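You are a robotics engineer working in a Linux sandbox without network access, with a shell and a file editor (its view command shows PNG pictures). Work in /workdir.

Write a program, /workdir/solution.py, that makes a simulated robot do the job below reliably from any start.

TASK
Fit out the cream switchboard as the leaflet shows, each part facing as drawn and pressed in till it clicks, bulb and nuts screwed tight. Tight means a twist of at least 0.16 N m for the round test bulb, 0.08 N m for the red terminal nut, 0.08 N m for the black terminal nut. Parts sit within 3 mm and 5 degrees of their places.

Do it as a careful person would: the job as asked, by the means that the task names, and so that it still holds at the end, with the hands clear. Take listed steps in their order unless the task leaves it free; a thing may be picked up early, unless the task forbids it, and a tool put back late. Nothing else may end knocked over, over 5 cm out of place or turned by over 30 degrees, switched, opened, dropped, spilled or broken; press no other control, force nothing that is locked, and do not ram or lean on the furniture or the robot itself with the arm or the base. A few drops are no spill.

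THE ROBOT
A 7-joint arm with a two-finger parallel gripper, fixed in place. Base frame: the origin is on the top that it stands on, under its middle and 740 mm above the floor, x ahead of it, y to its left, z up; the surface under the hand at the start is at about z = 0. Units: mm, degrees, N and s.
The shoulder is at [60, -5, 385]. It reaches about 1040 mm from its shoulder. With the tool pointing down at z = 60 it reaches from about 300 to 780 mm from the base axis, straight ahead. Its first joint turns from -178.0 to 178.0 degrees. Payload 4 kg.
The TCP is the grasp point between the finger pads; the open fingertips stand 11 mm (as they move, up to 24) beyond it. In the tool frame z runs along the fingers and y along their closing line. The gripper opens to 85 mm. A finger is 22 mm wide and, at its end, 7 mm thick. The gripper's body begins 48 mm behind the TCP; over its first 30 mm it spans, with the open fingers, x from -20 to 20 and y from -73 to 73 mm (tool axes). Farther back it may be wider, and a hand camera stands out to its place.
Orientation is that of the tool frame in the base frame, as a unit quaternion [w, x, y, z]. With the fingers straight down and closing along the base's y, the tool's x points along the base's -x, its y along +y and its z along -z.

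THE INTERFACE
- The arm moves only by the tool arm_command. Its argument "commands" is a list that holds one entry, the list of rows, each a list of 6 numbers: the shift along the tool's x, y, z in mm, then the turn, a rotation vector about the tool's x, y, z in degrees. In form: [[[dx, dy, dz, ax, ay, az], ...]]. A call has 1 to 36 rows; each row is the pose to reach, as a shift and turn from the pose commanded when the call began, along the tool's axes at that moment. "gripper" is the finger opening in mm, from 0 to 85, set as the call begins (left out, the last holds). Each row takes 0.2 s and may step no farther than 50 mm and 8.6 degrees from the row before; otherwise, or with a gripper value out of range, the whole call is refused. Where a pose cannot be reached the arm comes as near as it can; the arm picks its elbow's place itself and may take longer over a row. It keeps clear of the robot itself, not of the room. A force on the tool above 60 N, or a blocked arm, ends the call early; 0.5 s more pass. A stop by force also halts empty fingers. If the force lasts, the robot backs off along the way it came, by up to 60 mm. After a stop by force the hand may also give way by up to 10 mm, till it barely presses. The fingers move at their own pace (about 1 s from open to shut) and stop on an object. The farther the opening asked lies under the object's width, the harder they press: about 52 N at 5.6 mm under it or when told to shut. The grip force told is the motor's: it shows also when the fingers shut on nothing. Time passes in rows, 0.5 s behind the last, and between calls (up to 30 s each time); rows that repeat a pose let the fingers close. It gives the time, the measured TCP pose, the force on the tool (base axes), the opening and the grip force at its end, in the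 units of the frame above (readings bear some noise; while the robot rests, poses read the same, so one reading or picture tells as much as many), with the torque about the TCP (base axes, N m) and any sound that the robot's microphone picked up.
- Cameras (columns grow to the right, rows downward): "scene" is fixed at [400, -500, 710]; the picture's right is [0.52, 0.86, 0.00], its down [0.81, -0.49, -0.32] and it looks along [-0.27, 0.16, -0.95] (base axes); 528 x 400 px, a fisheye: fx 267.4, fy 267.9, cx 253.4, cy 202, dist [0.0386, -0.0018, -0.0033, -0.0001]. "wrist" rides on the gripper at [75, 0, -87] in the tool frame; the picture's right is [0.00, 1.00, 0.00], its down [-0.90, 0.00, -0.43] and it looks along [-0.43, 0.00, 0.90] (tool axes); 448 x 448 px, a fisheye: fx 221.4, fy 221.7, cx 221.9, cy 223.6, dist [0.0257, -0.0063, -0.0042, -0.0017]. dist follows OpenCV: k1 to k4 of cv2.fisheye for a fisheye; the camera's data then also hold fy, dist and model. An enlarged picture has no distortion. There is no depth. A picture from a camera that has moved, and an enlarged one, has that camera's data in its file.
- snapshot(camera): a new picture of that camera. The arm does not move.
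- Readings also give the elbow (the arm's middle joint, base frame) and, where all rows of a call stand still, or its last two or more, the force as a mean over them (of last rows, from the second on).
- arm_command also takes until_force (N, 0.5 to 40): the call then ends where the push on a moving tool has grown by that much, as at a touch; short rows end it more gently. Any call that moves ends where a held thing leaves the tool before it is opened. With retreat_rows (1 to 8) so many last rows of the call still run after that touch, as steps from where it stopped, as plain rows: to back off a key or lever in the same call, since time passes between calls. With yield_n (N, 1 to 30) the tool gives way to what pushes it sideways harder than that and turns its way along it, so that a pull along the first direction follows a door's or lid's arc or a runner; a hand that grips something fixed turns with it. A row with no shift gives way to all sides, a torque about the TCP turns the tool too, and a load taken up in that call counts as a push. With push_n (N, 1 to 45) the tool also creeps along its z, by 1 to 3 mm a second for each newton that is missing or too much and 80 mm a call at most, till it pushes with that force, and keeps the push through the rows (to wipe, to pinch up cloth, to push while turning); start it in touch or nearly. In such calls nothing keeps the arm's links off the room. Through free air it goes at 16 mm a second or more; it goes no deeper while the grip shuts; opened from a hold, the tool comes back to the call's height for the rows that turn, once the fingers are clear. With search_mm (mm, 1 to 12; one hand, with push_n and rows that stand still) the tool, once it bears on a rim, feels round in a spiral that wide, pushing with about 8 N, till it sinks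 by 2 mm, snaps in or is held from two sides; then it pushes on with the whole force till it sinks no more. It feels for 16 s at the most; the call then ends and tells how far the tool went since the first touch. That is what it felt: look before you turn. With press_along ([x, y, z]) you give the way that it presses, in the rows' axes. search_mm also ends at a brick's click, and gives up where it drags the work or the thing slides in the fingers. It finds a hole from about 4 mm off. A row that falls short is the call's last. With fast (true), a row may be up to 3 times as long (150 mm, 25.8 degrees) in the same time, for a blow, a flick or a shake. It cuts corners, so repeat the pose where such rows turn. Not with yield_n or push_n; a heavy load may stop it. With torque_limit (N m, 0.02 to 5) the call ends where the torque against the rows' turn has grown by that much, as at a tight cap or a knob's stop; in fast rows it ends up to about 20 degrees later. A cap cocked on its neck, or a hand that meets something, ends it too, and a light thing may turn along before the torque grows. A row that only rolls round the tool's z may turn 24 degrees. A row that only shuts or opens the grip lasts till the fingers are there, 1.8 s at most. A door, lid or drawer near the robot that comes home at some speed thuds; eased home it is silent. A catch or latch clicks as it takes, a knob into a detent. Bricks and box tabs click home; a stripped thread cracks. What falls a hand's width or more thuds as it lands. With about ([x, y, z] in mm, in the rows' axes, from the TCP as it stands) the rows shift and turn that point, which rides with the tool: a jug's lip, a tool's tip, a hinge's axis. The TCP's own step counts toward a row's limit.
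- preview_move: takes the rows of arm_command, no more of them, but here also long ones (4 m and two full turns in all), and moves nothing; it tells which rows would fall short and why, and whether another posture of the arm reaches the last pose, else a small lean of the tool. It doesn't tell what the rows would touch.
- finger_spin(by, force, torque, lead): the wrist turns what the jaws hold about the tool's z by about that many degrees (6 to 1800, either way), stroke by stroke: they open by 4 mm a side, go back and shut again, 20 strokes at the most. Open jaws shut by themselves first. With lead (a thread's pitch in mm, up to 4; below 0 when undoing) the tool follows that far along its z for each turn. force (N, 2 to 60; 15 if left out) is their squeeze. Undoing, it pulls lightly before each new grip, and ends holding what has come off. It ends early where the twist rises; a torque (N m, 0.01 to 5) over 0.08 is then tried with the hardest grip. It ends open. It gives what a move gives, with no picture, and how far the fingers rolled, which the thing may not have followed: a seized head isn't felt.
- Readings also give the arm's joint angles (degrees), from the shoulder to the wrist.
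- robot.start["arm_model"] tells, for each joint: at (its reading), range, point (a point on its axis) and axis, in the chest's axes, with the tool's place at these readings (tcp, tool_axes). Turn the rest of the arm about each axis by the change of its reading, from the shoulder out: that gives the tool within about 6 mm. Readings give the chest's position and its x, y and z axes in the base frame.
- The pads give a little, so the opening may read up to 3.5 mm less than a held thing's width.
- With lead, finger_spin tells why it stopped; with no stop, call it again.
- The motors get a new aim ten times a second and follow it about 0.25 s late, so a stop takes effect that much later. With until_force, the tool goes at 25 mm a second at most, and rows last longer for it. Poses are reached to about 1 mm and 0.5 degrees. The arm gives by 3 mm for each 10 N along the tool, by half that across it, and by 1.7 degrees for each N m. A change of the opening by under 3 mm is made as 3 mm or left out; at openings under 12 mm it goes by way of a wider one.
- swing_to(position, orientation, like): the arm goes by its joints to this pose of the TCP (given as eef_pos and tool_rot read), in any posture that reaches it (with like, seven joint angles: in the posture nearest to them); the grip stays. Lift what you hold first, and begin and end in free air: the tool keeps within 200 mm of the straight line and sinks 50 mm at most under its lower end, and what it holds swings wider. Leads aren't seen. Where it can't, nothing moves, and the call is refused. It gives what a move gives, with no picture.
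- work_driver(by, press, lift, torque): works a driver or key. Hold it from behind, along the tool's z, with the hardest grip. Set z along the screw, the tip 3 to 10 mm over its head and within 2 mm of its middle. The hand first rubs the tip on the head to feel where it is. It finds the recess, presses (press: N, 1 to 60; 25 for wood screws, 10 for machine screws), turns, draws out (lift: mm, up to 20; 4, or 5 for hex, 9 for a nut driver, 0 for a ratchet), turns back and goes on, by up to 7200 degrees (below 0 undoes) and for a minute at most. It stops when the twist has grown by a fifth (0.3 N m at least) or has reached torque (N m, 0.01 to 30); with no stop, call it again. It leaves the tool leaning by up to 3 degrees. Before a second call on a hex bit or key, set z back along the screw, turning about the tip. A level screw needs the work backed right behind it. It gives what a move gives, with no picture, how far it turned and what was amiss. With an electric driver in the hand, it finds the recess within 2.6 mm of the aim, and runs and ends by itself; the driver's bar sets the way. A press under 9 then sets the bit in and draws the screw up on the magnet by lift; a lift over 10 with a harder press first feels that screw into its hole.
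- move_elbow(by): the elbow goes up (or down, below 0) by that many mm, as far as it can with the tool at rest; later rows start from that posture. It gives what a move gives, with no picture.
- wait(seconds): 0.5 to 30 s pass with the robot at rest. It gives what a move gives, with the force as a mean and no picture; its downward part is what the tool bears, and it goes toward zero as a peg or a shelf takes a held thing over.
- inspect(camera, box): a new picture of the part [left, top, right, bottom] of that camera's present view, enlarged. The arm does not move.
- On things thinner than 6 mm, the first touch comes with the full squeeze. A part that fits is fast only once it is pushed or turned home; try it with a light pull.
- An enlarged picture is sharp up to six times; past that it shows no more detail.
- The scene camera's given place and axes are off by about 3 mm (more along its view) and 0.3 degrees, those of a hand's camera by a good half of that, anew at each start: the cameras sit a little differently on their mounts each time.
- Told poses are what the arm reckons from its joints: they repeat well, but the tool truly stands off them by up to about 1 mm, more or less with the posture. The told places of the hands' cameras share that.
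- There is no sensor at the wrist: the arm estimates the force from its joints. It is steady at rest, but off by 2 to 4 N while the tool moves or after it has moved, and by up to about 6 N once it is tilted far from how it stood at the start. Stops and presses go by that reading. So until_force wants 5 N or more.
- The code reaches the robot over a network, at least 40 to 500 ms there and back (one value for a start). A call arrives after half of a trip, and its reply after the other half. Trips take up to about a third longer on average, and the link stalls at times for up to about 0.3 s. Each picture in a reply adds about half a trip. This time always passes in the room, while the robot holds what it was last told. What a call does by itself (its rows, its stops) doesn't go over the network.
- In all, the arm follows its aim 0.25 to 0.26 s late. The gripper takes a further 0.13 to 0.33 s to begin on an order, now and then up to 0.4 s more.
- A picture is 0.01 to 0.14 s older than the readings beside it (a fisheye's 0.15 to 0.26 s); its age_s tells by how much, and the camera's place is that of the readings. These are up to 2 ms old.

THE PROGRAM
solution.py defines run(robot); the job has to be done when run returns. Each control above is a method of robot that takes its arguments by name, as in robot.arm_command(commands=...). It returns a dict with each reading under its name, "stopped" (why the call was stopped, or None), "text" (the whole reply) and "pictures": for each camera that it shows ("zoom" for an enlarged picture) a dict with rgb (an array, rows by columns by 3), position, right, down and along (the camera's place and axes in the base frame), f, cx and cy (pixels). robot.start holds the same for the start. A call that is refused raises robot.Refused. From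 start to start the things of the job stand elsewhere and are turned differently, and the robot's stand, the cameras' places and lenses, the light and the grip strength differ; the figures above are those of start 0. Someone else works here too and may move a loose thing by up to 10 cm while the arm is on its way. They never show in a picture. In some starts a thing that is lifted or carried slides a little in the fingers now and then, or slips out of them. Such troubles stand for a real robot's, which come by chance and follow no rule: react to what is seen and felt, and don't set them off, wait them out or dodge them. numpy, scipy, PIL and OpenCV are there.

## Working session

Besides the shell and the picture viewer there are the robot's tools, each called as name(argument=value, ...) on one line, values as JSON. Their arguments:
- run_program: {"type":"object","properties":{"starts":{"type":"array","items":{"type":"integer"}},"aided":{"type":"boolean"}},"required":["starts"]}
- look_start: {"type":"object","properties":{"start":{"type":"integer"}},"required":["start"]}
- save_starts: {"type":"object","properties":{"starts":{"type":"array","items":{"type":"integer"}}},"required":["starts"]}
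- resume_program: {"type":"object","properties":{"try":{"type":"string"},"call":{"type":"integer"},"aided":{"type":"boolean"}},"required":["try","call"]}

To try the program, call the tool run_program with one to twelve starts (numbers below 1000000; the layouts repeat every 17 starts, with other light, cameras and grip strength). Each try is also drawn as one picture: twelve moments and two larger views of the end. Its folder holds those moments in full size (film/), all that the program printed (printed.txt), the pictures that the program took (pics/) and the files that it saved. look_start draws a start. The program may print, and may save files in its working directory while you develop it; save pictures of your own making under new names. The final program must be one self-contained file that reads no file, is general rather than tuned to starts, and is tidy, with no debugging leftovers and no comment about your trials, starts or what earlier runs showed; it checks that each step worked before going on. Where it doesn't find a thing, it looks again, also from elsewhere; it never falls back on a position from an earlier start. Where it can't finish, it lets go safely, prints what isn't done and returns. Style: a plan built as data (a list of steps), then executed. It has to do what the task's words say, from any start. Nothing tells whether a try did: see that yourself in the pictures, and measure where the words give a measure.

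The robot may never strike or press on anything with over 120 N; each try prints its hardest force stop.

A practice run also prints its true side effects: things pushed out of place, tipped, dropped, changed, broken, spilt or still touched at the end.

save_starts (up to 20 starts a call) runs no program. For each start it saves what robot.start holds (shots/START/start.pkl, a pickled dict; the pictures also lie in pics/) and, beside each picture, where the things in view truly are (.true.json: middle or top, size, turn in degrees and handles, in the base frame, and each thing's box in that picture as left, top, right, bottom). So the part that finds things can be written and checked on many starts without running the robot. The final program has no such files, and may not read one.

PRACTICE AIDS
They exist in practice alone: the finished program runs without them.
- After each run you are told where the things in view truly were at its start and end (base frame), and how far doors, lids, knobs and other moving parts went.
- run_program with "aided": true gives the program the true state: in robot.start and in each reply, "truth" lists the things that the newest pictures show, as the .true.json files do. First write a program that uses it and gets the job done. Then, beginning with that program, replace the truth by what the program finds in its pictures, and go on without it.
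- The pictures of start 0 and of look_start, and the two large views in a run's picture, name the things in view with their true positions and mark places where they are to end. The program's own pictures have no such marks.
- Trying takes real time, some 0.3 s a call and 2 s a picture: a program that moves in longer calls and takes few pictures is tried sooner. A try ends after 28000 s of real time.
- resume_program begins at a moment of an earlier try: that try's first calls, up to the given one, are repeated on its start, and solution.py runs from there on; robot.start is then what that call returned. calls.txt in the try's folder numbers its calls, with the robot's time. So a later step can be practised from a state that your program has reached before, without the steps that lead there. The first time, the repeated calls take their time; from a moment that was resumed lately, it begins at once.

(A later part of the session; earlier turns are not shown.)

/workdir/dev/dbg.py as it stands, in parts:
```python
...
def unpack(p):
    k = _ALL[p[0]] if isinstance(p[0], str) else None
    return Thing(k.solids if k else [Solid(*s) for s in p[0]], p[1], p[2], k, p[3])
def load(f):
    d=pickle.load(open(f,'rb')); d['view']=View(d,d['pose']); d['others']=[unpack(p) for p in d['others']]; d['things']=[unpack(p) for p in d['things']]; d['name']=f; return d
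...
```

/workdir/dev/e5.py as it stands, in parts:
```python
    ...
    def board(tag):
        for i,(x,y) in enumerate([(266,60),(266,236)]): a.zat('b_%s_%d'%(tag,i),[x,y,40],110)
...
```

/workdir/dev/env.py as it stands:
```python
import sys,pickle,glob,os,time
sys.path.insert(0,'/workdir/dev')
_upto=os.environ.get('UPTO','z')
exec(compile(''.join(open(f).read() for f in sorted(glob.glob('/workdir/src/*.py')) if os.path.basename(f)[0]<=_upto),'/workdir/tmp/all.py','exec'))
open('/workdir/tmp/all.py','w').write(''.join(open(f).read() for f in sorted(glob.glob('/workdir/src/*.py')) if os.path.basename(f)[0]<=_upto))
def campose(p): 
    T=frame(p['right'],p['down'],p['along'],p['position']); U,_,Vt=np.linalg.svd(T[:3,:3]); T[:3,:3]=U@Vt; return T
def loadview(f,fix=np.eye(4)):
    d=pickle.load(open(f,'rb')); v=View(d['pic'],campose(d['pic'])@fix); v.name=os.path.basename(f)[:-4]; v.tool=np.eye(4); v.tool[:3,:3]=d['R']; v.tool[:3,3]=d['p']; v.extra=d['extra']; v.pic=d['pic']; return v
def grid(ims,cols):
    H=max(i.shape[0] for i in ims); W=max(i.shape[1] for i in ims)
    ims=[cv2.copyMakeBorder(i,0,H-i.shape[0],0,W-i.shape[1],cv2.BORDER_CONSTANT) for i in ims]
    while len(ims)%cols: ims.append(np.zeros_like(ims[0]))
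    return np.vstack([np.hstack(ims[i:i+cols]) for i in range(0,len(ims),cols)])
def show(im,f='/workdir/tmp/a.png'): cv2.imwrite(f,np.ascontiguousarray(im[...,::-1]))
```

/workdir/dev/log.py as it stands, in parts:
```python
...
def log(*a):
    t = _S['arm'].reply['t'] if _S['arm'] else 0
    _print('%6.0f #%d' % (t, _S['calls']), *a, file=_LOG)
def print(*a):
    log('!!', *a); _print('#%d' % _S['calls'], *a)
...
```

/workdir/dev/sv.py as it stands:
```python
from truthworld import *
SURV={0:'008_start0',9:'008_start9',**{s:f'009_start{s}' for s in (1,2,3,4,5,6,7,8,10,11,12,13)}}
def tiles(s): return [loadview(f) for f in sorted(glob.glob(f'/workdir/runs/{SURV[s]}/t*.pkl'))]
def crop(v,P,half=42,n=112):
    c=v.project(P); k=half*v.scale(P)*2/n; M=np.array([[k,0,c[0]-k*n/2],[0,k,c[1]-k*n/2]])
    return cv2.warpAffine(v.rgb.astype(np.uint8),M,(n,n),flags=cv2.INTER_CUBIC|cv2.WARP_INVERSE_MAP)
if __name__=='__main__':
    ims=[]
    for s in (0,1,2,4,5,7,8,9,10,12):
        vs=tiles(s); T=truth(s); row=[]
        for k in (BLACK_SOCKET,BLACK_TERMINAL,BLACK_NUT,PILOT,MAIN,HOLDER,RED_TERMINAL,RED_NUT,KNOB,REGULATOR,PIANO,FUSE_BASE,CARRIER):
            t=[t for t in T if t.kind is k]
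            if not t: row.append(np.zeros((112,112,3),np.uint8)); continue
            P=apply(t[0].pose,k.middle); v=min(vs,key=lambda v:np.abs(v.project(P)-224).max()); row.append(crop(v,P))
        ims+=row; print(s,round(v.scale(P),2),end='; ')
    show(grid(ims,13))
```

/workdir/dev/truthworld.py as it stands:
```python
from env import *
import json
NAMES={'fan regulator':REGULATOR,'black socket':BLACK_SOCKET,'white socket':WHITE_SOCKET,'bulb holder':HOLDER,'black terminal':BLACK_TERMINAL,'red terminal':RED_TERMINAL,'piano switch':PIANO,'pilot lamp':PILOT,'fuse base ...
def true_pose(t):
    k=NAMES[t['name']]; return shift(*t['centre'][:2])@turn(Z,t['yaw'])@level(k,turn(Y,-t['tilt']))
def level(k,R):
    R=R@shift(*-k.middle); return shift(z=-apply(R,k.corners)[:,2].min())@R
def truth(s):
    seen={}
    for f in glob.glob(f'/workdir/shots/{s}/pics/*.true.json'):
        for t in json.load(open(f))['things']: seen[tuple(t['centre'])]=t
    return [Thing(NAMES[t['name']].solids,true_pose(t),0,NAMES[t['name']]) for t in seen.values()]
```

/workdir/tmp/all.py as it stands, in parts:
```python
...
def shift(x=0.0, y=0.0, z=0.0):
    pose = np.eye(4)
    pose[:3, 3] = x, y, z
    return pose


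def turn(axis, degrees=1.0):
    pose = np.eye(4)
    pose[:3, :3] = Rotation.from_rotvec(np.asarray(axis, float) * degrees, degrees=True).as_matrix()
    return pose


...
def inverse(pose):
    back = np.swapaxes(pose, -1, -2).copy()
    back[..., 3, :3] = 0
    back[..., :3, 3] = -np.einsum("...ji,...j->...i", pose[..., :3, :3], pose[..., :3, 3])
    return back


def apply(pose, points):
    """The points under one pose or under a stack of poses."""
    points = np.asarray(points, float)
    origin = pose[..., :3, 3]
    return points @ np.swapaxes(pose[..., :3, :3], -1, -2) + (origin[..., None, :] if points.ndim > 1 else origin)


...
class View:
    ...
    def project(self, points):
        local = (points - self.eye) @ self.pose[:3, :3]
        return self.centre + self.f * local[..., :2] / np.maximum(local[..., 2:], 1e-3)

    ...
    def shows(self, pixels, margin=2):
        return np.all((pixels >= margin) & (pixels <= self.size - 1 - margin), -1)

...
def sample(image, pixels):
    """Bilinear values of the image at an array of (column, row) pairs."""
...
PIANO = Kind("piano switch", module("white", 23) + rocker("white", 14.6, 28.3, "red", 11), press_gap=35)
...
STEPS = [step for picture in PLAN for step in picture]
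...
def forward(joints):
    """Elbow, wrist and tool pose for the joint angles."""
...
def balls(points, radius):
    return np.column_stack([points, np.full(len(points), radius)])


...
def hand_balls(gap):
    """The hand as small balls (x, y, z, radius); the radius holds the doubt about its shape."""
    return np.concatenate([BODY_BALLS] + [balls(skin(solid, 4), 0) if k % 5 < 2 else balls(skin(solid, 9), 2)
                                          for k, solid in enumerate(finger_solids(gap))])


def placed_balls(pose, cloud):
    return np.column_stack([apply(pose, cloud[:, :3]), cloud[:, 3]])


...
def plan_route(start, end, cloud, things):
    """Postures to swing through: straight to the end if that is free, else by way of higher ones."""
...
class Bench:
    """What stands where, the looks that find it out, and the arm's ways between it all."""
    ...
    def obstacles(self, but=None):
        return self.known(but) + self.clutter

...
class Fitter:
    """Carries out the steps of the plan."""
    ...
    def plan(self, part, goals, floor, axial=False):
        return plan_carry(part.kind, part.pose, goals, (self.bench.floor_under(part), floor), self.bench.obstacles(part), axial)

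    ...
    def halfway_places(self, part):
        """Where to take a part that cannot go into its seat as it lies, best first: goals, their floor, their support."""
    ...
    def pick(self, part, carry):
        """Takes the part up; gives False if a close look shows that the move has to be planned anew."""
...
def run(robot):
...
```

```bash
cd /workdir && cat runs/022_start0/log.txt | cut -c1-150 | head -20; grep -v -E "tile|_rec " runs/022_start1/log.txt | sed -n '28,130p' | cut -c1-190
```

```text
     4 #2   travel to [364.  -4. 466.] [ -9.   1.  -3.  95.  -4.  88. 108.]
     9 #6   travel to [ 262. -230.  466.] [-33.   0.  21.  96.  -4.  87. 108.]
    16 #11   travel to [274. 222. 466.] [ 16.   1. -26.  95.  -4.  85. 108.]
    25 #16   travel to [ 109. -283.  470.] [-77.  -5.   3.  99.   0.  84.   0.]
    41 #31 !! Stopped: the switchboard is not to be seen
    43 #32 !! Not done: fan regulator, black socket, white socket, bulb holder, black terminal, red terminal, piano switch, piano switch, piano switch
    43 #32 end; cpu 4
   152 #118 !! census: missing ['black nut'] extra []
   152 #118 ===== 0 fan regulator
   152 #118 plan fan regulator 1 w50 hold 2.3 pick 0.2 (12) put 1.1 (12) at [ 309. -129.   45.] 0.2s
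   170 #122   travel to [ 186. -245.  100.] [-61.  40.  -1. 128.   8.  24.   5.]
   172 #125 dbg/060_confirm_fan_regulator fan regulator r0 [ 183.3 -242.6   18.9] p0.50 e0.86 s1.00 x0.01 ok d [-0.7  0.   0.4] [0.2 0.3 0.1]
   184 #130   travel to [ 311. -127.  131.] [-16.  33.  -0. 133.  28.  23.  34.]
   187 #134 dbg/061_hand_fan_regulator e0.93 d(tool) [-0.3 -0.1 -0.8] [-0.   0.1 -0. ] gap 49.9
   187 #135   goal shift [-0.81  0.1   0.4 ] [-0.    0.   -0.05]
   192 #139 dbg/062_hand_fan_regulator e0.92 d(tool) [-0.3  0.2  0.3] [ 0.1  0.  -0.1] gap 49.9
   193 #140   target [ 311.4 -125.9   71.1] at [ 311.1 -125.4   88.4] rot [ 0.2 -0.1 -0.3]
   193 #141    arm_command {'until_force': 8.0} [312.0, -126.0, 73.2] F [0.3, -1.0, 0.9] gap 49.9 heard None | stopped in row 6: FORCE's line, as far along as the tool got {}
   195 #142    arm_command {'until_force': 8.0} [311.9, -126.1, 73.2] F [0.2, -1.1, 1.9] gap 49.9 heard None | stopped in row 3: FORCE's line, as far along as the tool got {}
   196 #143    arm_command {'push_n': 20} [312.2, -126.4, 73.0] F [-1.2, -0.7, 18.3] gap 49.9 heard None |  {}
   199 #144    arm_command {'push_n': 34} [311.5, -126.2, 71.6] F [-2.3, 0.4, 34.2] gap 49.9 heard snap |  {}
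   207 #148 dbg/063_seat_fan_regulator e0.92 h 1.0
   207 #148 ===== 1 black socket
   207 #148 plan black socket 1 w50 hold 1.8 pick 0.6 (12) put 0.8 (12) at [354. -84.  45.] 0.3s
   214 #151   travel to [  90. -309.  100.] [-96.  39.   1. 131. -43.  18. -34.]
   216 #154 dbg/064_confirm_black_socket black socket r0 [  92.7 -308.4   15.9] p0.60 e0.96 s1.00 x0.00 ok d [-1.2  0.3  0.6] [ 0.   0.  -0.1]
   232 #161   travel to [357. -81. 130.] [ -6.  35.  -0. 126.  20.  28.  33.]
   234 #164 dbg/065_hand_black_socket e0.94 d(tool) [-0.8 -0.2  0.3] [-0.1  0.   0. ] gap 49.9
   234 #165   goal shift [-0.27 -0.14  0.18] [-0.    0.   -0.01]
   241 #171 dbg/066_hand_black_socket e0.93 d(tool) [ 0.1  0.3 -0.1] [-0.   0.   0.1] gap 49.9
   242 #172   target [356.5 -80.6  71. ] at [356.9 -81.   88.2] rot [-0.3 -0.1  0. ]
   242 #173    arm_command {'until_force': 8.0} [356.7, -81.0, 73.0] F [0.3, 0.0, 0.1] gap 49.9 heard None | stopped in row 6: FORCE's line, as far along as the tool got {}
   244 #174    arm_command {'until_force': 8.0} [356.8, -81.0, 73.0] F [0.4, 0.4, 0.8] gap 49.9 heard None | stopped in row 3: FORCE's line, as far along as the tool got {}
   245 #175    arm_command {'push_n': 20} [356.8, -81.0, 72.0] F [-2.3, 1.1, 19.8] gap 49.9 heard snap |  {}
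   253 #179 dbg/067_seat_black_socket e0.98 h 1.0
   253 #179 ===== 2 white socket
   253 #179 plan white socket 1 w50 hold 1.9 pick 0.5 (18) put 0.8 (18) at [399. -39.  45.] 0.3s
   260 #182   travel to [ -25. -234.  100.] [-91.  40.  -1. 138.  58.  19.   4.]
   262 #185 dbg/068_confirm_white_socket white socket r0 [ -30.6 -230.5   16. ] p0.81 e0.88 s1.00 x0.01 ok d [-0.8  0.1  0.7] [ 0.1  0.1 -0.1]
   278 #192   travel to [403. -35. 132.] [  5.  40.   0. 113.  17.  42.  26.]
   281 #195 dbg/069_hand_white_socket e0.91 d(tool) [-0.6  0.1  0.1] [-0.   0.2 -0.1] gap 49.9
   281 #196   goal shift [-0.43 -0.3   0.12] [-0.    0.   -0.03]
   286 #200 dbg/070_hand_white_socket e0.92 d(tool) [ 0.4  0.4 -0.3] [ 0.1 -0.  -0. ] gap 49.9
   287 #201   target [403.1 -34.3  72. ] at [403.5 -34.3  88.8] rot [-0.5  0.  -0. ]
   287 #202    arm_command {'until_force': 8.0} [403.8, -34.2, 73.7] F [0.1, 0.6, 2.3] gap 49.9 heard None | stopped in row 6: FORCE's line, as far along as the tool got {}
   289 #203    arm_command {'until_force': 8.0} [403.9, -34.2, 73.7] F [1.1, 1.2, 1.3] gap 49.9 heard None | stopped in row 2: FORCE's line, as far along as the tool got {}
   290 #204    arm_command {'push_n': 20} [403.8, -34.2, 72.5] F [-2.1, -0.4, 20.2] gap 49.9 heard snap |  {}
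   298 #208 dbg/071_seat_white_socket e0.97 h 1.3
   298 #208 ===== 3 bulb holder
   298 #208 plan bulb holder 4 w50 hold 2.2 pick 0.1 (0) put 1.0 (0) at [446.   8.  45.] 0.5s
   306 #211   travel to [666. 241.  97.] [ 22.  65.   1.  56.  -0.  60. 127.]
   308 #214 dbg/072_confirm_bulb_holder bulb holder r0 [668.3 240.5  21.5] p0.62 e0.85 s1.00 x0.00 ok d [ 1.9 -0.1 -0.3] [-0.5 -1.5 -0. ]
   334 #221   travel to [446.   8. 129.] [   2.   37.    1.  118.   -1.   25. -135.]
   338 #226 dbg/073_hand_bulb_holder e0.85 d(tool) [ 0.1 -0.2  0.5] [ 0.1  3.2 -0. ] gap 49.9
   338 #227   goal shift [ 0.09  0.15 -0.03] [-0.    0.    0.01]
   344 #231 dbg/074_hand_bulb_holder e0.82 d(tool) [ 0.3  0.  -0.4] [ 0.   0.2 -0. ] gap 49.9
   346 #232   target [446.2   7.5  69.3] at [445.8   7.8  86.6] rot [-0.4  0.2  0.2]
   348 #234    arm_command {'until_force': 8.0} [446.2, 7.2, 71.2] F [-1.0, -0.4, 4.2] gap 49.9 heard None | stopped in row 2: FORCE's line, as far along as the tool got {}
   349 #235    arm_command {'push_n': 20} [446.5, 7.3, 70.2] F [-3.8, -0.2, 19.1] gap 49.9 heard None |  {}
   352 #236    arm_command {'push_n': 34} [446.3, 7.5, 68.9] F [-7.7, -0.9, 32.8] gap 49.9 heard snap |  {}
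   360 #240 dbg/075_seat_bulb_holder e0.84 h -0.5
   360 #240 ===== 4 black terminal
   360 #240 plan black terminal 48 none 27.5s
   360 #240 plan black terminal 48 w20 hold 2.4 pick 0.4 (12) put 0.4 (12) at [362. 373.  10.] 8.0s
   402 #243   travel to [544. -37.  92.] [-2. 54.  0. 85.  5. 52. 16.]
   404 #246 dbg/076_confirm_black_terminal black terminal r2 [540.4 -39.1  10. ] p0.54 e0.86 s1.00 x0.00 ok d [ 0.1 -0.8 -0. ] [ 0.1 -0.1 -0.1]
   418 #253   travel to [362. 373.  92.] [52. 54.  1. 86.  1. 52.  7.]
   420 #256 dbg/077_hand_black_terminal e0.94 d(tool) [-0.1  0.2 -0.9] [0. 2. 0.] gap 20.1
   425 #260 dbg/078_hand_black_terminal e0.94 d(tool) [-0.3 -0.2  0.2] [-0.  -0.2 -0.1] gap 20.1
   426 #261   target [362.8 374.8  31.7] at [363.2 374.9  36.6] rot [ 0.  -0.4 -0. ]
   426 #262    arm_command {'until_force': 5} [363.1, 374.8, 32.4] F [-1.5, -1.0, 0.7] gap 20.1 heard None | stopped in row 3: FORCE's line, as far along as the tool got {}
   428 #263    arm_command {'until_force': 5} [363.1, 374.7, 32.4] F [-1.1, -0.9, 0.8] gap 20.1 heard None | stopped in row 2: FORCE's line, as far along as the tool got {}
   432 #265 plan black terminal 48 w20 hold 2.6 pick 1.9 (42) put 0.8 (48) at [  60. -380.   14.] 15.3s
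   456 #269   travel to [352. 357.  89.] [ 42.  56.  -1. 140.  12. -58.   7.]
   458 #272 dbg/079_confirm_black_terminal black terminal r2 [360.1 369.5  10. ] p0.77 e0.83 s1.00 x0.00 ok d [ 0.1 -0.5  0. ] [ 0.1 -0.  -0.1]
   481 #282   travel to [  60. -398.   92.] [-90.  72.   1.  61.  -1.  95.   1.]
   484 #285 dbg/080_hand_black_terminal e0.95 d(tool) [ 0.3  0.3 -0.4] [-0.   0.4  0.1] gap 20.1
   489 #289 dbg/081_hand_black_terminal e0.94 d(tool) [-0.2 -0.1 -0.1] [-0.   0.1 -0. ] gap 20.1
   490 #290   target [  60.3 -398.2   32. ] at [  60.2 -397.9   37. ] rot [ 0.2  0.2 -0. ]
   490 #291    arm_command {'until_force': 5} [60.0, -398.1, 32.8] F [1.2, -0.9, 1.8] gap 20.1 heard None | stopped in row 3: FORCE's line, as far along as the tool got {}
   491 #292    arm_command {'until_force': 5} [59.9, -398.3, 33.0] F [1.7, -1.2, 1.5] gap 20.1 heard None | stopped in row 2: FORCE's line, as far along as the tool got {}
   496 #294 plan black terminal 4 w20 hold 1.9 pick 0.2 (0) put 1.1 (0) at [474.  70.  45.] 0.7s
   505 #298   travel to [  60. -380.  102.] [-90.  40.  -0. 119.   1.  21.  89.]
   507 #301 dbg/082_confirm_black_terminal black terminal r0 [  59.  -379.1   18. ] p0.43 e0.85 s1.00 x0.00 ok d [-1.   0.9 -0. ] [-0.  -0.2 -0. ]
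   532 #309   travel to [474.  70. 132.] [  10.   38.    1.  111.   -1.   30. -144.]
   534 #312 dbg/083_hand_black_terminal e0.77 d(tool) [ 0.6 -0.  -0.6] [ 0.   1.8 -0. ] gap 20.1
   534 #313   goal shift [ 0.24 -0.14  0.1 ] [-0.   -0.   -0.02]
   539 #317 dbg/084_hand_black_terminal e0.73 d(tool) [-0.3 -0.1  0.7] [ 0. -0. -0.] gap 20.1
   541 #318   target [472.8  69.5  73.8] at [472.8  69.5  91.2] rot [-0.1 -0.1  0. ]
   544 #321    arm_command {'push_n': 20} [473.9, 69.8, 73.4] F [-3.4, -2.7, 19.1] gap 20.1 heard snap |  {}
   552 #325 dbg/085_seat_black_terminal e0.93 h 1.1
   552 #325 ===== 5 red terminal
   552 #325 plan red terminal 48 none 0.1s
   552 #325 plan red terminal 48 none 0.1s
   552 #325 !! red terminal: the hand has no room to take it; trying anew
   554 #326 survey [816. 122.  10.]
   560 #329   travel to [668. 167. 470.] [  19.   34.   -0.   50.    8.   80. -101.]
   561 #341 plan red terminal 48 none 0.1s
   561 #341 plan red terminal 48 none 0.1s
   561 #341 !! red terminal: the hand has no room to take it; trying anew
   574 #342 survey [816. 122.  10.]
   577 #344   travel to [668. 166. 470.] [  19.   34.    0.   51.    8.   80. -101.]
   578 #356 plan red terminal 48 none 0.1s
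   578 #356 plan red terminal 48 none 0.1s
   578 #356 !! red terminal: the hand has no room to take it; trying anew
   591 #357 survey [817. 122.  10.]
   593 #359   travel to [667. 166. 470.] [  19.   34.    1.   51.    7.   80. -101.]
   594 #371 plan red terminal 48 none 0.1s
   594 #371 plan red terminal 48 none 0.1s
   594 #371 !! red terminal: the hand has no room to take it; trying anew
```

View /workdir/runs/022_start1/film.png

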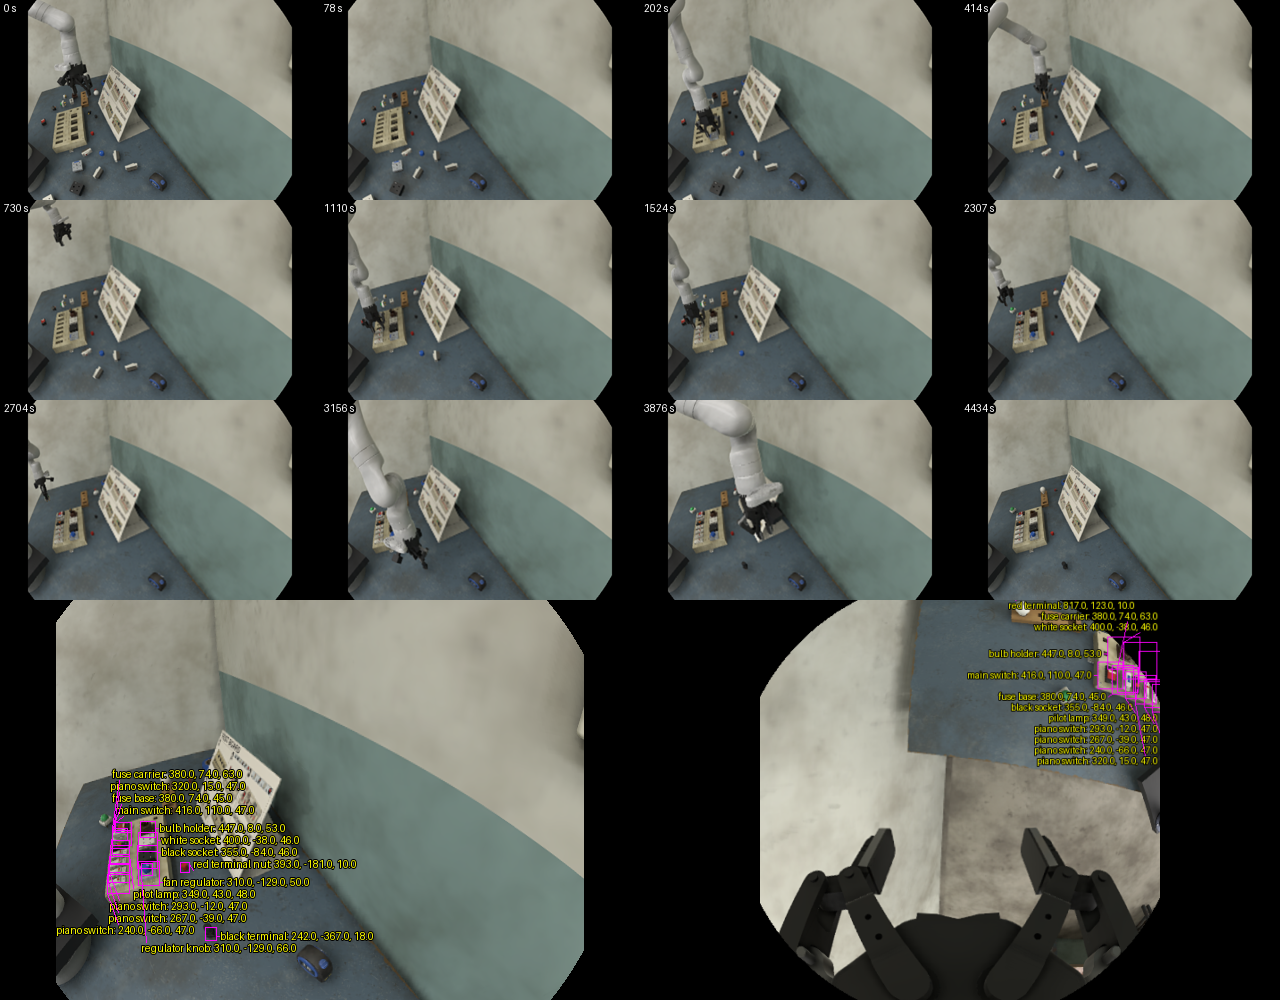

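```bash
cd /workdir && grep -v -E "tile|_rec |red terminal|survey \[81|travel to \[66" runs/022_start1/log.txt | sed -e "s/heard None | stopped in row .*FORCE.*//; s/arm_command //; s/ {}$//" | awk '$1>=700 && $1<=1130' | grep -v -E "until_force|target|goal shift" | cut -c1-170
```

```text
   776 #543 ===== 6 piano switch
   776 #543 plan piano switch 48 w54 hold 2.6 pick 0.6 (30) put 1.1 (60) at [ 110. -440.   14.] 3.9s
   803 #547   travel to [ 296. -468.   88.] [-46.  56.   1.  91.  43.  45.  50.]
   805 #550 dbg/247_confirm_piano_switch piano switch r2 [ 285.  -476.1   11.8] p0.78 e0.91 s1.00 x0.00 ok d [-0.9 -0.2  0.3] [-0.5  0.   0.5]
   828 #561   travel to [  95. -448.   89.] [-109.   77.   -1.   63.  146.  -92.  -26.]
   830 #564 dbg/248_hand_piano_switch e0.98 d(tool) [ 0.7 -0.5 -0.9] [ 0.  -0.3 -0.3] gap 53.9
   835 #568 dbg/249_hand_piano_switch e0.88 d(tool) [-0.5  0.   0.6] [ 0.   1.6 -0. ] gap 53.9
   842 #573 plan piano switch 1 w23 hold 3.7 pick 0.2 (18) put 1.1 (18) at [239. -67.  45.] 0.2s
   854 #577   travel to [ 114. -447.  104.] [-79.  53.   1.  87.   6.  57.  15.]
   856 #580 dbg/250_confirm_piano_switch piano switch r0 [ 109.4 -439.6   15.8] p0.82 e0.92 s1.00 x0.00 ok d [-0.6  0.4  0.2] [-0.1  0.1  0.2]
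   869 #586   travel to [244. -72. 135.] [-30.  33.  -1. 136.  -9.  28.  -7.]
   871 #589 dbg/251_hand_piano_switch e0.86 d(tool) [ 0.7  0.4 -1. ] [0.2 0.1 0.1] gap 22.9
   876 #594 dbg/252_hand_piano_switch e0.93 d(tool) [-0.1  0.3  0.4] [ 0.2  0.  -0.1] gap 22.9
   880 #598    {'push_n': 20} [244.2, -70.7, 76.6] F [1.4, -1.4, 19.5] gap 22.9 heard None | 
   883 #599    {'push_n': 34} [244.3, -71.0, 75.6] F [1.1, -2.1, 34.6] gap 22.9 heard snap | 
   890 #603 dbg/253_seat_piano_switch e0.96 h 1.6
   890 #603 ===== 7 piano switch
   890 #603 plan piano switch 48 w54 hold 2.5 pick 1.6 (24) put 2.2 (66) at [ 110. -440.   14.] 0.8s
   904 #607   travel to [ 202. -338.   89.] [-58.  45.  -2. 142. 150.  31.  -5.]
   906 #610 dbg/254_confirm_piano_switch piano switch r2 [ 201.1 -350.3   11.7] p0.86 e0.95 s1.00 x0.01 ok d [-0.8 -0.2  0.2] [-0.  -0.3  0.3]
   944 #617 !! piano switch: there is no free way for the arm; trying anew
   954 #621   travel to [  94. -408.   87.] [-109.   78.    3.   67.  143.  -95.  -19.]
   962 #625 plan piano switch 1 w54 hold 3.7 pick 0.3 (18) put 0.9 (18) at [266. -40.  45.] 0.2s
   971 #629   travel to [ 116. -397.  100.] [-68.  42.  -0. 121.  53.  23.  48.]
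   973 #632 dbg/255_confirm_piano_switch piano switch r0 [ 108.8 -399.3   15.8] p0.81 e0.83 s1.00 x0.00 ok d [-1.2  0.7  0.2] [-0.4 -0.   0.5]
   988 #639   travel to [270. -34. 131.] [  7.  33.   0. 138.  27.  25.  12.]
   991 #643 dbg/256_hand_piano_switch e0.89 d(tool) [-0.2  0.2 -0.3] [ 0.1 -0.5 -0.2] gap 53.9
   996 #648 dbg/257_hand_piano_switch e0.92 d(tool) [-0.2  0.2  0. ] [-0.   0.2 -0. ] gap 53.9
  1000 #652    {'push_n': 20} [270.3, -35.5, 72.6] F [0.2, -2.5, 19.5] gap 53.9 heard None | 
  1004 #653    {'push_n': 34} [270.2, -35.0, 71.4] F [-0.5, -1.9, 33.8] gap 53.9 heard snap | 
  1011 #657 dbg/258_seat_piano_switch e0.94 h 1.2
  1011 #657 ===== 8 piano switch
  1011 #657 plan piano switch 48 w54 hold 2.6 pick 0.6 (30) put 1.1 (60) at [ 160. -450.   14.] 3.7s
  1022 #661   travel to [ 267. -241.   88.] [-70.  49.   0. 116. -34.  42. -17.]
  1024 #664 dbg/259_confirm_piano_switch piano switch r2 [ 274.3 -229.4   11.8] p0.85 e0.93 s1.00 x0.00 ok d [0.1 0.4 0.3] [0.6 0.1 0.3]
  1050 #676   travel to [ 177. -450.   89.] [ -50.   75.   -1.   69. -138.  -87.   26.]
  1052 #679 dbg/260_hand_piano_switch e0.89 d(tool) [ 1.  -0.1 -0.5] [ 0.1  0.3 -0.1] gap 53.9
  1059 #684 dbg/261_hand_piano_switch e0.79 d(tool) [0.  0.  0.3] [ 0.   6.8 -0. ] gap 53.9
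  1066 #689 plan piano switch 1 w54 hold 2.5 pick 0.1 (12) put 1.2 (12) at [293. -13.  45.] 0.1s
  1077 #693   travel to [ 157. -450.   99.] [-85.  46.   2. 106. -28.  31. -70.]
  1079 #696 dbg/262_confirm_piano_switch piano switch r0 [ 162.7 -451.    15.7] p0.86 e0.87 s1.00 x0.01 ok d [ 2.7 -1.   0.1] [ 0.7 -0.1  0.8]
  1096 #703   travel to [295. -11. 130.] [  6.  32.  -1. 137.  22.  22.  17.]
  1098 #706 dbg/263_hand_piano_switch e0.90 d(tool) [-0.5 -0.1 -0.5] [ 0.2  0.1 -0.3] gap 53.9
  1103 #711 dbg/264_hand_piano_switch e0.91 d(tool) [-0.1 -0.   0.2] [ 0.   0.5 -0.1] gap 53.9
  1107 #715    {'push_n': 20} [295.3, -10.6, 72.6] F [-0.9, -0.8, 19.8] gap 53.9 heard None | 
  1110 #716    {'push_n': 34} [294.9, -10.3, 71.3] F [-1.3, -0.8, 33.9] gap 53.9 heard snap | 
  1118 #720 dbg/265_seat_piano_switch e0.95 h 1.5
  1118 #720 ===== 9 piano switch
  1118 #720 plan piano switch 48 w54 hold 2.6 pick 1.8 (30) put 1.1 (60) at [ 160. -450.   14.] 2.5s
```

```bash
cd /workdir && cat > dev/lg.sh <<'E'
#!/bin/bash
# lg.sh RUN/START from to [extra egrep -v]
d=/workdir/runs/${1/\//_start}
grep -v -E "_tile|_rec |${4:-zzzz}" $d/log.txt | sed -e "s/heard None | stopped in row .*FORCE.*/touch/; s/arm_command //; s/ {}$//; s/heard None//; s/dbg\///; s/{'until_force': /uf/; s/{'push_n': /push/" | awk -v a=$2 -v b=$3 '$1>=a && $1<=b' | tr -s ' ' | cut -c1-${W:-170}
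E
chmod +x dev/lg.sh; dev/lg.sh 022/1 1118 1260 "target|goal shift|until_force"; grep -n -E "night lamp|black nut|test bulb" runs/022_start1/log.txt | grep "====="
```

```text
 1118 #720 265_seat_piano_switch e0.95 h 1.5
 1118 #720 ===== 9 piano switch
 1118 #720 plan piano switch 48 w54 hold 2.6 pick 1.8 (30) put 1.1 (60) at [ 160. -450. 14.] 2.5s
 1132 #724 travel to [ 307. -374. 88.] [-40. 49. 21. 136. 20. -35. 153.]
 1134 #727 266_confirm_piano_switch piano switch r2 [ 314.6 -386. 11.8] p0.86 e0.92 s1.00 x0.03 ok d [ 0. -1.1 0.3] [-0.5 -0.3 0.2]
 1152 #735 swing_to {} [302.5, -698.2, 233.9] F [0.7, -1.1, 0.1] gap 53.9 | the force on the tool passed its limit at 70 N (the readings are from after the stop); the com
 1155 #735 !! piano switch: a swing was stopped (the force on the tool passed its limit at 70 N (the readings are from after the stop); the commanded pose is now the meas
 1167 #739 !! there is no free way for the arm; trying anew
 1176 #743 swing_to {} [281.4, -721.9, 647.3] F [0.9, 1.1, -3.2] gap 53.9 | the arm was blocked; the commanded pose is now the measured one {'stops so far': '2, the harde
 1179 #743 !! a swing was stopped (the arm was blocked; the commanded pose is now the measured one); trying anew
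 1196 #753 !! there is no free way for the arm; trying anew
 1235 #760 survey [ 275. -735. 45.]
 1246 #764 survey [367. -15. 23.]
 1259 #768 survey [ -1. -157. 0.]
679:  1912 #1160 ===== 15 night lamp
848:  2783 #1561 ===== 16 black nut
1824:  4130 #2775 ===== 18 test bulb
```

```bash
cd /workdir/dev && export OMP_NUM_THREADS=1 OPENBLAS_NUM_THREADS=1 && sed -n '728,745p' ../runs/022_start1/calls.txt | tr '\n' ';'; cat >> dbg.py <<'E'
class FakeArm: pass
def state(run,tag):
    d=pickle.load(open('/workdir/runs/%s/dbg/state_%s.pkl'%(run.replace('/','_start'),tag),'rb')); a=FakeArm(); a.joints=d['joints']; a.pose=forward(a.joints)[2]; a.gap=85; a.mount_error=d['mount_error']; b=Bench(a)
    b.room, b.loose, b.clutter = ([unpack(p) for p in d[k]] for k in ('room', 'loose', 'clutter'))
    b.board, b.rack, b.bare = unpack(d['board']), unpack(d['rack']), d['bare']; b.fitted = {STEPS[k]: unpack(p) for k, p in d['fitted'].items()}
    f=Fitter.__new__(Fitter); f.arm=a; f.bench=b; f.fast=set(); f.hold=None
    return f
E
cat > walls.py <<'E'
from dbg import *
from sv import SURV,tiles
# ortho mosaic of the table plane in the board frame
def mosaic(views,B,x0=-1000,x1=800,y0=-600,y1=800,c=4):
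    xs,ys=np.arange(x0,x1,c),np.arange(y1,y0,-c); P=apply(B,np.stack([*np.meshgrid(xs,ys),np.zeros((len(ys),len(xs)))],-1))
    im=np.zeros(P.shape,np.float32); best=np.zeros(P.shape[:2])
    for v in views:
        px=v.project(P); w=v.shows(px)*(((P-v.eye)@v.pose[:3,2])>0)*v.f/np.linalg.norm(P-v.eye,axis=-1); m=w>best; im[m]=sample(v.rgb,px)[m]; best[m]=w[m]
    im=im.astype(np.uint8)
    for y in range(-600,800,100): cv2.line(im,(0,(y1-y)//c),(8,(y1-y)//c),(255,255,0),1)
    cv2.line(im,(0,(y1-490)//c),(im.shape[1],(y1-490)//c),(255,0,0),1); cv2.line(im,((-750-x0)//c,0),((-750-x0)//c,999),(255,0,0),1)
    return im
BP={0:(270,150,-90),1:(368,-17,-135),3:(268,249,-90),11:(222,-156,-135),13:(269,200,-90),9:(298,-87,-135)}
ims=[]
for s,(x,y,h) in BP.items():
    vs=tiles(s)+[loadview(f'/workdir/runs/{SURV[s]}/{n}.pkl') for n in('over','leaf')]
    im=mosaic(vs,shift(x,y)@turn(Z,h)); cv2.putText(im,str(s),(10,20),0,.6,(255,255,0),2); ims.append(im)
show(grid(ims,3))
E
python3 walls.py
```

```text
728 1140.8 s arm_command;729 1142.8 s arm_command;730 1148.9 s swing_to;731 1152.0 s swing_to;732 1155.4 s swing_to;733 1157.2 s arm_command;734 1160.6 s arm_command;735 1163.9 s arm_command;736 1167.1 s arm_command;737 1169.1 s arm_command;738 1172.5 s arm_command;739 1176.2 s arm_command;740 1179.2 s swing_to;741 1181.0 s arm_command;742 1184.7 s arm_command;743 1188.6 s arm_command;744 1189.4 s arm_command;745 1191.2 s arm_command;
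```

View /workdir/tmp/a.png

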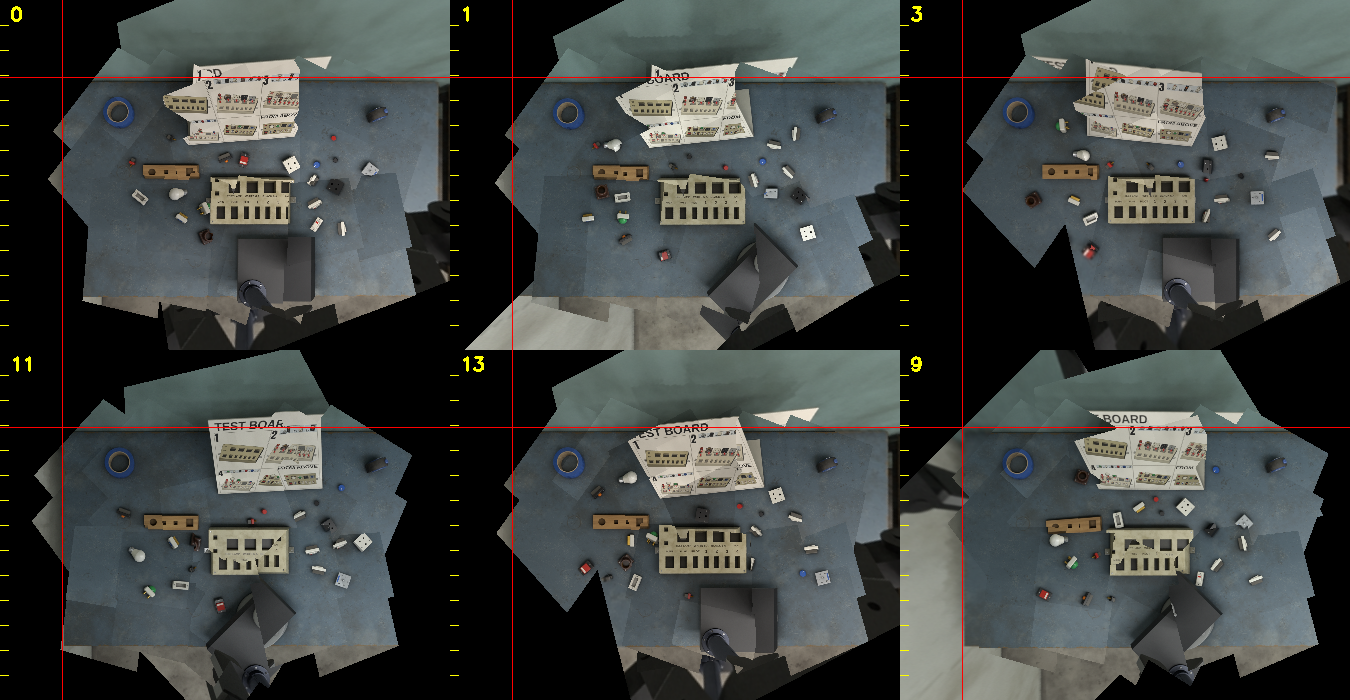

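```bash
cd /workdir/dev && export OMP_NUM_THREADS=1 OPENBLAS_NUM_THREADS=1 && cat > r1.py <<'E'
from dbg import *
np.set_printoptions(suppress=True,linewidth=200)
f=state('022/1','09'); b=f.bench
p=[t for t in b.loose if t.kind is PIANO][0]
goals,floor,_=next(f.halfway_places(p)); c=f.plan(p,goals,floor); print(c.pick.joints.round(),c.put.joints.round())
b.loose.remove(p)
cloud=np.concatenate([hand_balls(54),balls(apply(inverse(c.hold.tool),p.kind.corners),3)])
t0=time.time(); route=plan_route(c.pick.joints,c.put.joints,cloud,b.obstacles()); print(time.time()-t0,np.round(route))
q=c.pick.joints
for r in route:
    for j in np.linspace(q,r,9):
        T=forward(j)[2]; P=apply(inverse(b.board.pose),placed_balls(T,cloud)[:,:3]); print(j.round(),T[:3,3].round(),'ymax %.0f'%P[:,1].max())
    q=r
E
python3 r1.py; ./lg.sh 022/1 1912 2010 "until_force"
```

```text
[-41.  49.  20. 136.  20. -35. 153.] [ -49.   75.    0.   69. -139.  -86.   27.]
0.746427059173584 [[ -57.   52.    0.   78.  -97.  -36.   27.]
 [ -49.   75.    0.   69. -139.  -86.   27.]]
[-41.  49.  20. 136.  20. -35. 153.] [ 307. -373.   88.] ymax 244
[-43.  50.  17. 128.   5. -35. 138.] [ 326. -455.  113.] ymax 322
[-45.  50.  15. 121.  -9. -36. 122.] [ 334. -526.  144.] ymax 379
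[-47.  50.  12. 114. -24. -36. 106.] [ 333. -586.  175.] ymax 419
[-49.  51.  10. 107. -39. -36.  90.] [ 327. -633.  204.] ymax 439
[-51.  51.   7. 100. -53. -36.  74.] [ 317. -669.  227.] ymax 454
[-53.  51.   5.  93. -68. -36.  58.] [ 308. -695.  243.] ymax 477
[-55.  52.   2.  86. -82. -36.  43.] [ 305. -713.  253.] ymax 491
[-57.  52.   0.  78. -97. -36.  27.] [ 311. -726.  259.] ymax 505
[-57.  52.   0.  78. -97. -36.  27.] [ 311. -726.  259.] ymax 505
[ -56.   55.    0.   77. -102.  -42.   27.] [ 288. -710.  229.] ymax 483
[ -55.   58.    0.   76. -108.  -49.   27.] [ 266. -687.  200.] ymax 456
[ -54.   61.    0.   75. -113.  -55.   27.] [ 245. -658.  172.] ymax 431
[ -53.   63.    0.   74. -118.  -61.   27.] [ 225. -624.  148.] ymax 410
[ -52.   66.    0.   73. -123.  -67.   27.] [ 208. -585.  126.] ymax 419
[ -51.   69.    0.   71. -128.  -74.   27.] [ 194. -542.  109.] ymax 425
[ -50.   72.    0.   70. -134.  -80.   27.] [ 184. -497.   97.] ymax 429
[ -49.   75.    0.   69. -139.  -86.   27.] [ 177. -450.   89.] ymax 430
 1912 #1160 365_seat_fuse_carrier e0.96 h 1.2
 1912 #1160 ===== 15 night lamp
 1912 #1160 plan night lamp 48 w44 hold 1.1 pick 1.5 (60) put 0.3 (30) at [ 240. -370. 14.] 5.0s
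 1927 #1163 travel to [536. 260. 86.] [ 56. 72. -2. 79. -117. -72. 28.]
 1929 #1166 366_confirm_night_lamp night lamp r2 [540. 253.1 20.1] p0.80 e0.95 s1.00 x0.02 ok d [-0.8 -0.7 0.1] [-0.1 -0.1 0.1]
 1954 #1177 travel to [ 243. -375. 93.] [-63. 60. 1. 79. 1. 71. 3.]
 1956 #1180 367_hand_night_lamp e0.91 d(tool) [-0.4 0.1 -0.2] [-0.1 -0.2 0.1] gap 44.0
 1961 #1184 368_hand_night_lamp e0.93 d(tool) [ 0. 0.1 -0.3] [-0.1 0. 0.1] gap 44.0
 1962 #1185 target [ 243.2 -374.7 32.4] at [ 243.6 -374.3 37.1] rot [ 0.1 0. -0.1]
 1967 #1189 plan night lamp 1 w44 hold 1.7 pick 0.1 (0) put 0.5 (0) at [399. -39. 61.] 0.2s
 1972 #1192 travel to [ 240. -370. 102.] [-64. 42. 0. 114. -0. 25. 4.]
 1974 #1195 369_confirm_night_lamp night lamp r0 [ 239.4 -370.1 25.4] p0.65 e0.94 s1.00 x0.00 ok d [-0.6 -0.1 0.4] [ -0.5 1.2 -179.7]
 1974 #1195 plan night lamp 1 w44 hold 1.7 pick 0.1 (1) put 0.5 (0) at [399. -39. 61.] 0.2s
 1977 #1197 travel to [ 239. -370. 103.] [-64. 42. 0. 113. -0. 26. 5.]
 1979 #1200 370_confirm_night_lamp night lamp r0 [ 239.7 -370.1 25.3] p0.64 e0.95 s1.00 x0.00 ok d [ 0.3 0. -0.1] [-0. -0. -0.]
 1992 #1206 travel to [399. -38. 150.] [ -7. 31. -0. 125. 0. 24. 52.]
 1994 #1209 371_hand_night_lamp e0.91 d(tool) [-1. -0.1 0.4] [ 0. -0. -0.] gap 44.0
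 1994 #1210 goal shift [-0.29 -0.61 0.19] [0. 0. 0.]
 1999 #1214 372_hand_night_lamp e0.92 d(tool) [ 0.5 -0.2 -0.3] [ 0.1 0.4 -0.2] gap 44.0
 2000 #1215 target [399.6 -38.7 89.7] at [400.4 -38.6 105.9] rot [-0.2 -0.2 0.2]
 2003 #1218 push10, 'search_mm': 4} [399.5, -37.9, 103.8] F [-2.3, -4.8, 9.5] gap 44.0 | {'the tool went since the first touch': [-0.3, 1.1, 0.0], 'stops so far': '2, the
```

```bash
cd /workdir/dev && export OMP_NUM_THREADS=1 OPENBLAS_NUM_THREADS=1 && ./lg.sh 022/1 2783 2900 | head -40; ./lg.sh 022/1 4130 4200 until_force | head -20; grep -n "black nut" ../runs/022_start1/log.txt | grep rec | head -5 | cut -c1-150
```

```text
 2783 #1561 ===== 16 black nut
 2783 #1561 plan black nut 12 w18 hold 1.7 pick 0.3 (0) put 0.5 (0) at [474. 70. 55.] 0.7s
 2790 #1565 travel to [ 524. -111. 91.] [-14. 48. 0. 100. -0. 32. -76.]
 2792 #1568 406_confirm_black_nut black nut r0 [ 523.5 -111. 9.9] p0.39 e0.74 s1.00 x0.00 ok d [-0.8 0.4 0. ] [-0.1 0. -0. ]
 2809 #1573 travel to [473. 70. 146.] [ 8. 37. -1. 111. 2. 32. 64.]
 2813 #1578 407_hand_black_nut e0.83 d(tool) [ 2.3 -0.3 -3.8] [ 0. -8. -0.] gap 18.0
 2813 #1579 goal shift [-0.13 -0.52 0.25] [ 0. -0. 0.01]
 2819 #1583 408_hand_black_nut e0.91 d(tool) [ 0.4 -0.2 -0.7] [ 0. 0. -0.] gap 18.0
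 2820 #1584 target [472.8 68.2 82. ] at [473.1 68.2 98. ] rot [-0.3 -0. -0.3]
 2820 #1585 uf8.0} [474.1, 69.3, 92.5] F [1.8, 1.0, 2.3] gap 18.0 touch
 2821 #1586 uf8.0} [474.0, 69.3, 92.5] F [1.8, 1.3, 2.4] gap 18.0 touch
 2822 #1587 push10, 'search_mm': 4} [474.0, 69.6, 92.4] F [1.4, -2.1, 2.9] gap 18.0 | stopped in row 4: it sank and bears again, or is held from two sides; the commanded 
 2830 #1587 !! black nut: it does not enter its seat; trying anew
 2830 #1588 {} [473.7, 70.0, 152.4] F [-0.5, -2.4, -0.8] gap 18.0 heard pop | {'stops so far': '2, the hardest at 70 N'}
 2838 #1590 travel to [ 238. -374. 86.] [-71. 46. -2. 108. -8. 31. 136.]
 2839 #1592 uf5} [237.7, -373.9, 61.6] F [1.0, -0.1, 0.8] gap 18.0 touch
 2841 #1593 uf5} [237.8, -374.1, 61.6] F [0.5, -0.8, 1.8] gap 18.0 touch
 2845 #1595 plan black nut 12 w18 hold 1.7 pick 0.3 (0) put 0.5 (0) at [474. 70. 55.] 0.7s
 2857 #1597 travel to [ 240. -370. 91.] [-64. 43. 1. 114. -1. 23. -55.]
 2860 #1600 409_confirm_black_nut black nut r0 [ 240.9 -365.5 9.9] p0.02 e0.41 s1.00 x0.22 BAD d [0.9 4.5 0. ] [-0.1 0.1 -0.3]
 2860 #1600 !! black nut: it is not where it was seen; trying anew
 2862 #1601 survey [ 240. -370. 10.]
 2867 #1603 travel to [ 214. -316. 467.] [-66. 2. -2. 93. 0. 80. 0.]
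 2868 #1614 survey [367. -15. 23.]
 2884 #1617 travel to [293. -12. 465.] [ -3. -16. -0. 109. 0. 81. 0.]
 2885 #1624 survey [ -1. -157. 0.]
 2893 #1630 survey [ 254. -411. 0.]
 2896 #1632 travel to [ 234. -370. 469.] [-61. 11. 5. 83. -1. 84. 2.]
 2898 #1644 plan black nut 12 w18 hold 1.7 pick 0.4 (0) put 0.5 (0) at [474. 70. 55.] 0.8s
 4130 #2775 ===== 18 test bulb
 4130 #2775 plan test bulb 12 w45 hold 1.2 pick 0.1 (12) put 1.3 (66) at [724. 179. 27.] 1.7s
 4155 #2779 travel to [757. 61. 100.] [ 1. 65. 0. 56. -11. 51. -131.]
 4157 #2782 1138_confirm_test_bulb test bulb r2 [769.4 73.2 19.6] p0.85 e0.93 s0.97 x0.01 ok d [ 0.5 0.3 -0.2] [-0.3 0.2 -0.5]
 4172 #2788 travel to [712. 191. 125.] [ 40. 74. -1. 68. 79. 69. -139.]
 4174 #2791 1139_hand_test_bulb e0.93 d(tool) [0.1 0.4 0.4] [0.1 0.1 0.1] gap 44.0
 4174 #2792 goal shift [-0.47 -0.15 -0.04] [-0. 0. -0.03]
 4179 #2796 1140_hand_test_bulb e0.95 d(tool) [-0. 0.3 0.2] [ 0. -0. 0.1] gap 44.0
 4180 #2797 target [711.7 191.7 65.3] at [711.9 192. 83.2] rot [-0.5 0. -0.1]
 4185 #2800 plan test bulb 12 w45 hold 1.2 pick 0.2 (0) put 0.1 (0) at [446. 8. 79.] 0.0s
 4191 #2803 travel to [723. 179. 134.] [ 15. 68. 1. 41. -1. 72. -90.]
 4194 #2806 1141_confirm_test_bulb test bulb r0 [724.4 180.3 44.2] p0.90 e0.99 s0.15 x0.00 BAD d [ 1.1 1. -0. ] [-0.4 -0.1 0.1]
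 4194 #2806 !! test bulb: it is not where it was seen; trying anew
 4196 #2807 survey [723. 179. 44.]
 4200 #2809 travel to [636. 225. 467.] [ 24. 39. 0. 39. 6. 93. -98.]
75:   132 #107 dbg/051_rec black nut r0 [811.1 232.1   9.9] p-0.21 e0.16 s1.00 x0.06 BAD
268:   644 #417 dbg/152_rec black nut r0 [811.2 230.9   9.9] p-0.23 e0.17 s1.00 x0.06 BAD
301:   676 #448 dbg/175_rec black nut r0 [810.9 231.8   9.9] p-0.23 e0.16 s1.00 x0.06 BAD
335:   709 #480 dbg/199_rec black nut r0 [811.  232.1   9.9] p-0.21 e0.16 s1.00 x0.06 BAD
368:   743 #511 dbg/222_rec black nut r0 [811.1 231.5   9.9] p-0.24 e0.15 s1.00 x0.06 BAD
```

```bash
cd /workdir/dev && export OMP_NUM_THREADS=1 OPENBLAS_NUM_THREADS=1 && grep "#1587 " ../runs/022_start1/log.txt | head -1 | cut -c100-500; grep -E "_rec .*\[5[12][0-9]\.. +-1[01]" ../runs/022_start1/log.txt | head -3; python3 dbg.py 4 .8 022/1:406,407,408,409,369,372,1141,85
```

```text
ap 18.0 heard None | stopped in row 4: it sank and bears again, or is held from two sides; the commanded pose is now the measured one {'the tool went since the first touch': [0.0, 0.3, -0.1], 'stops so far': '2, the hardest at 70 N'}
```

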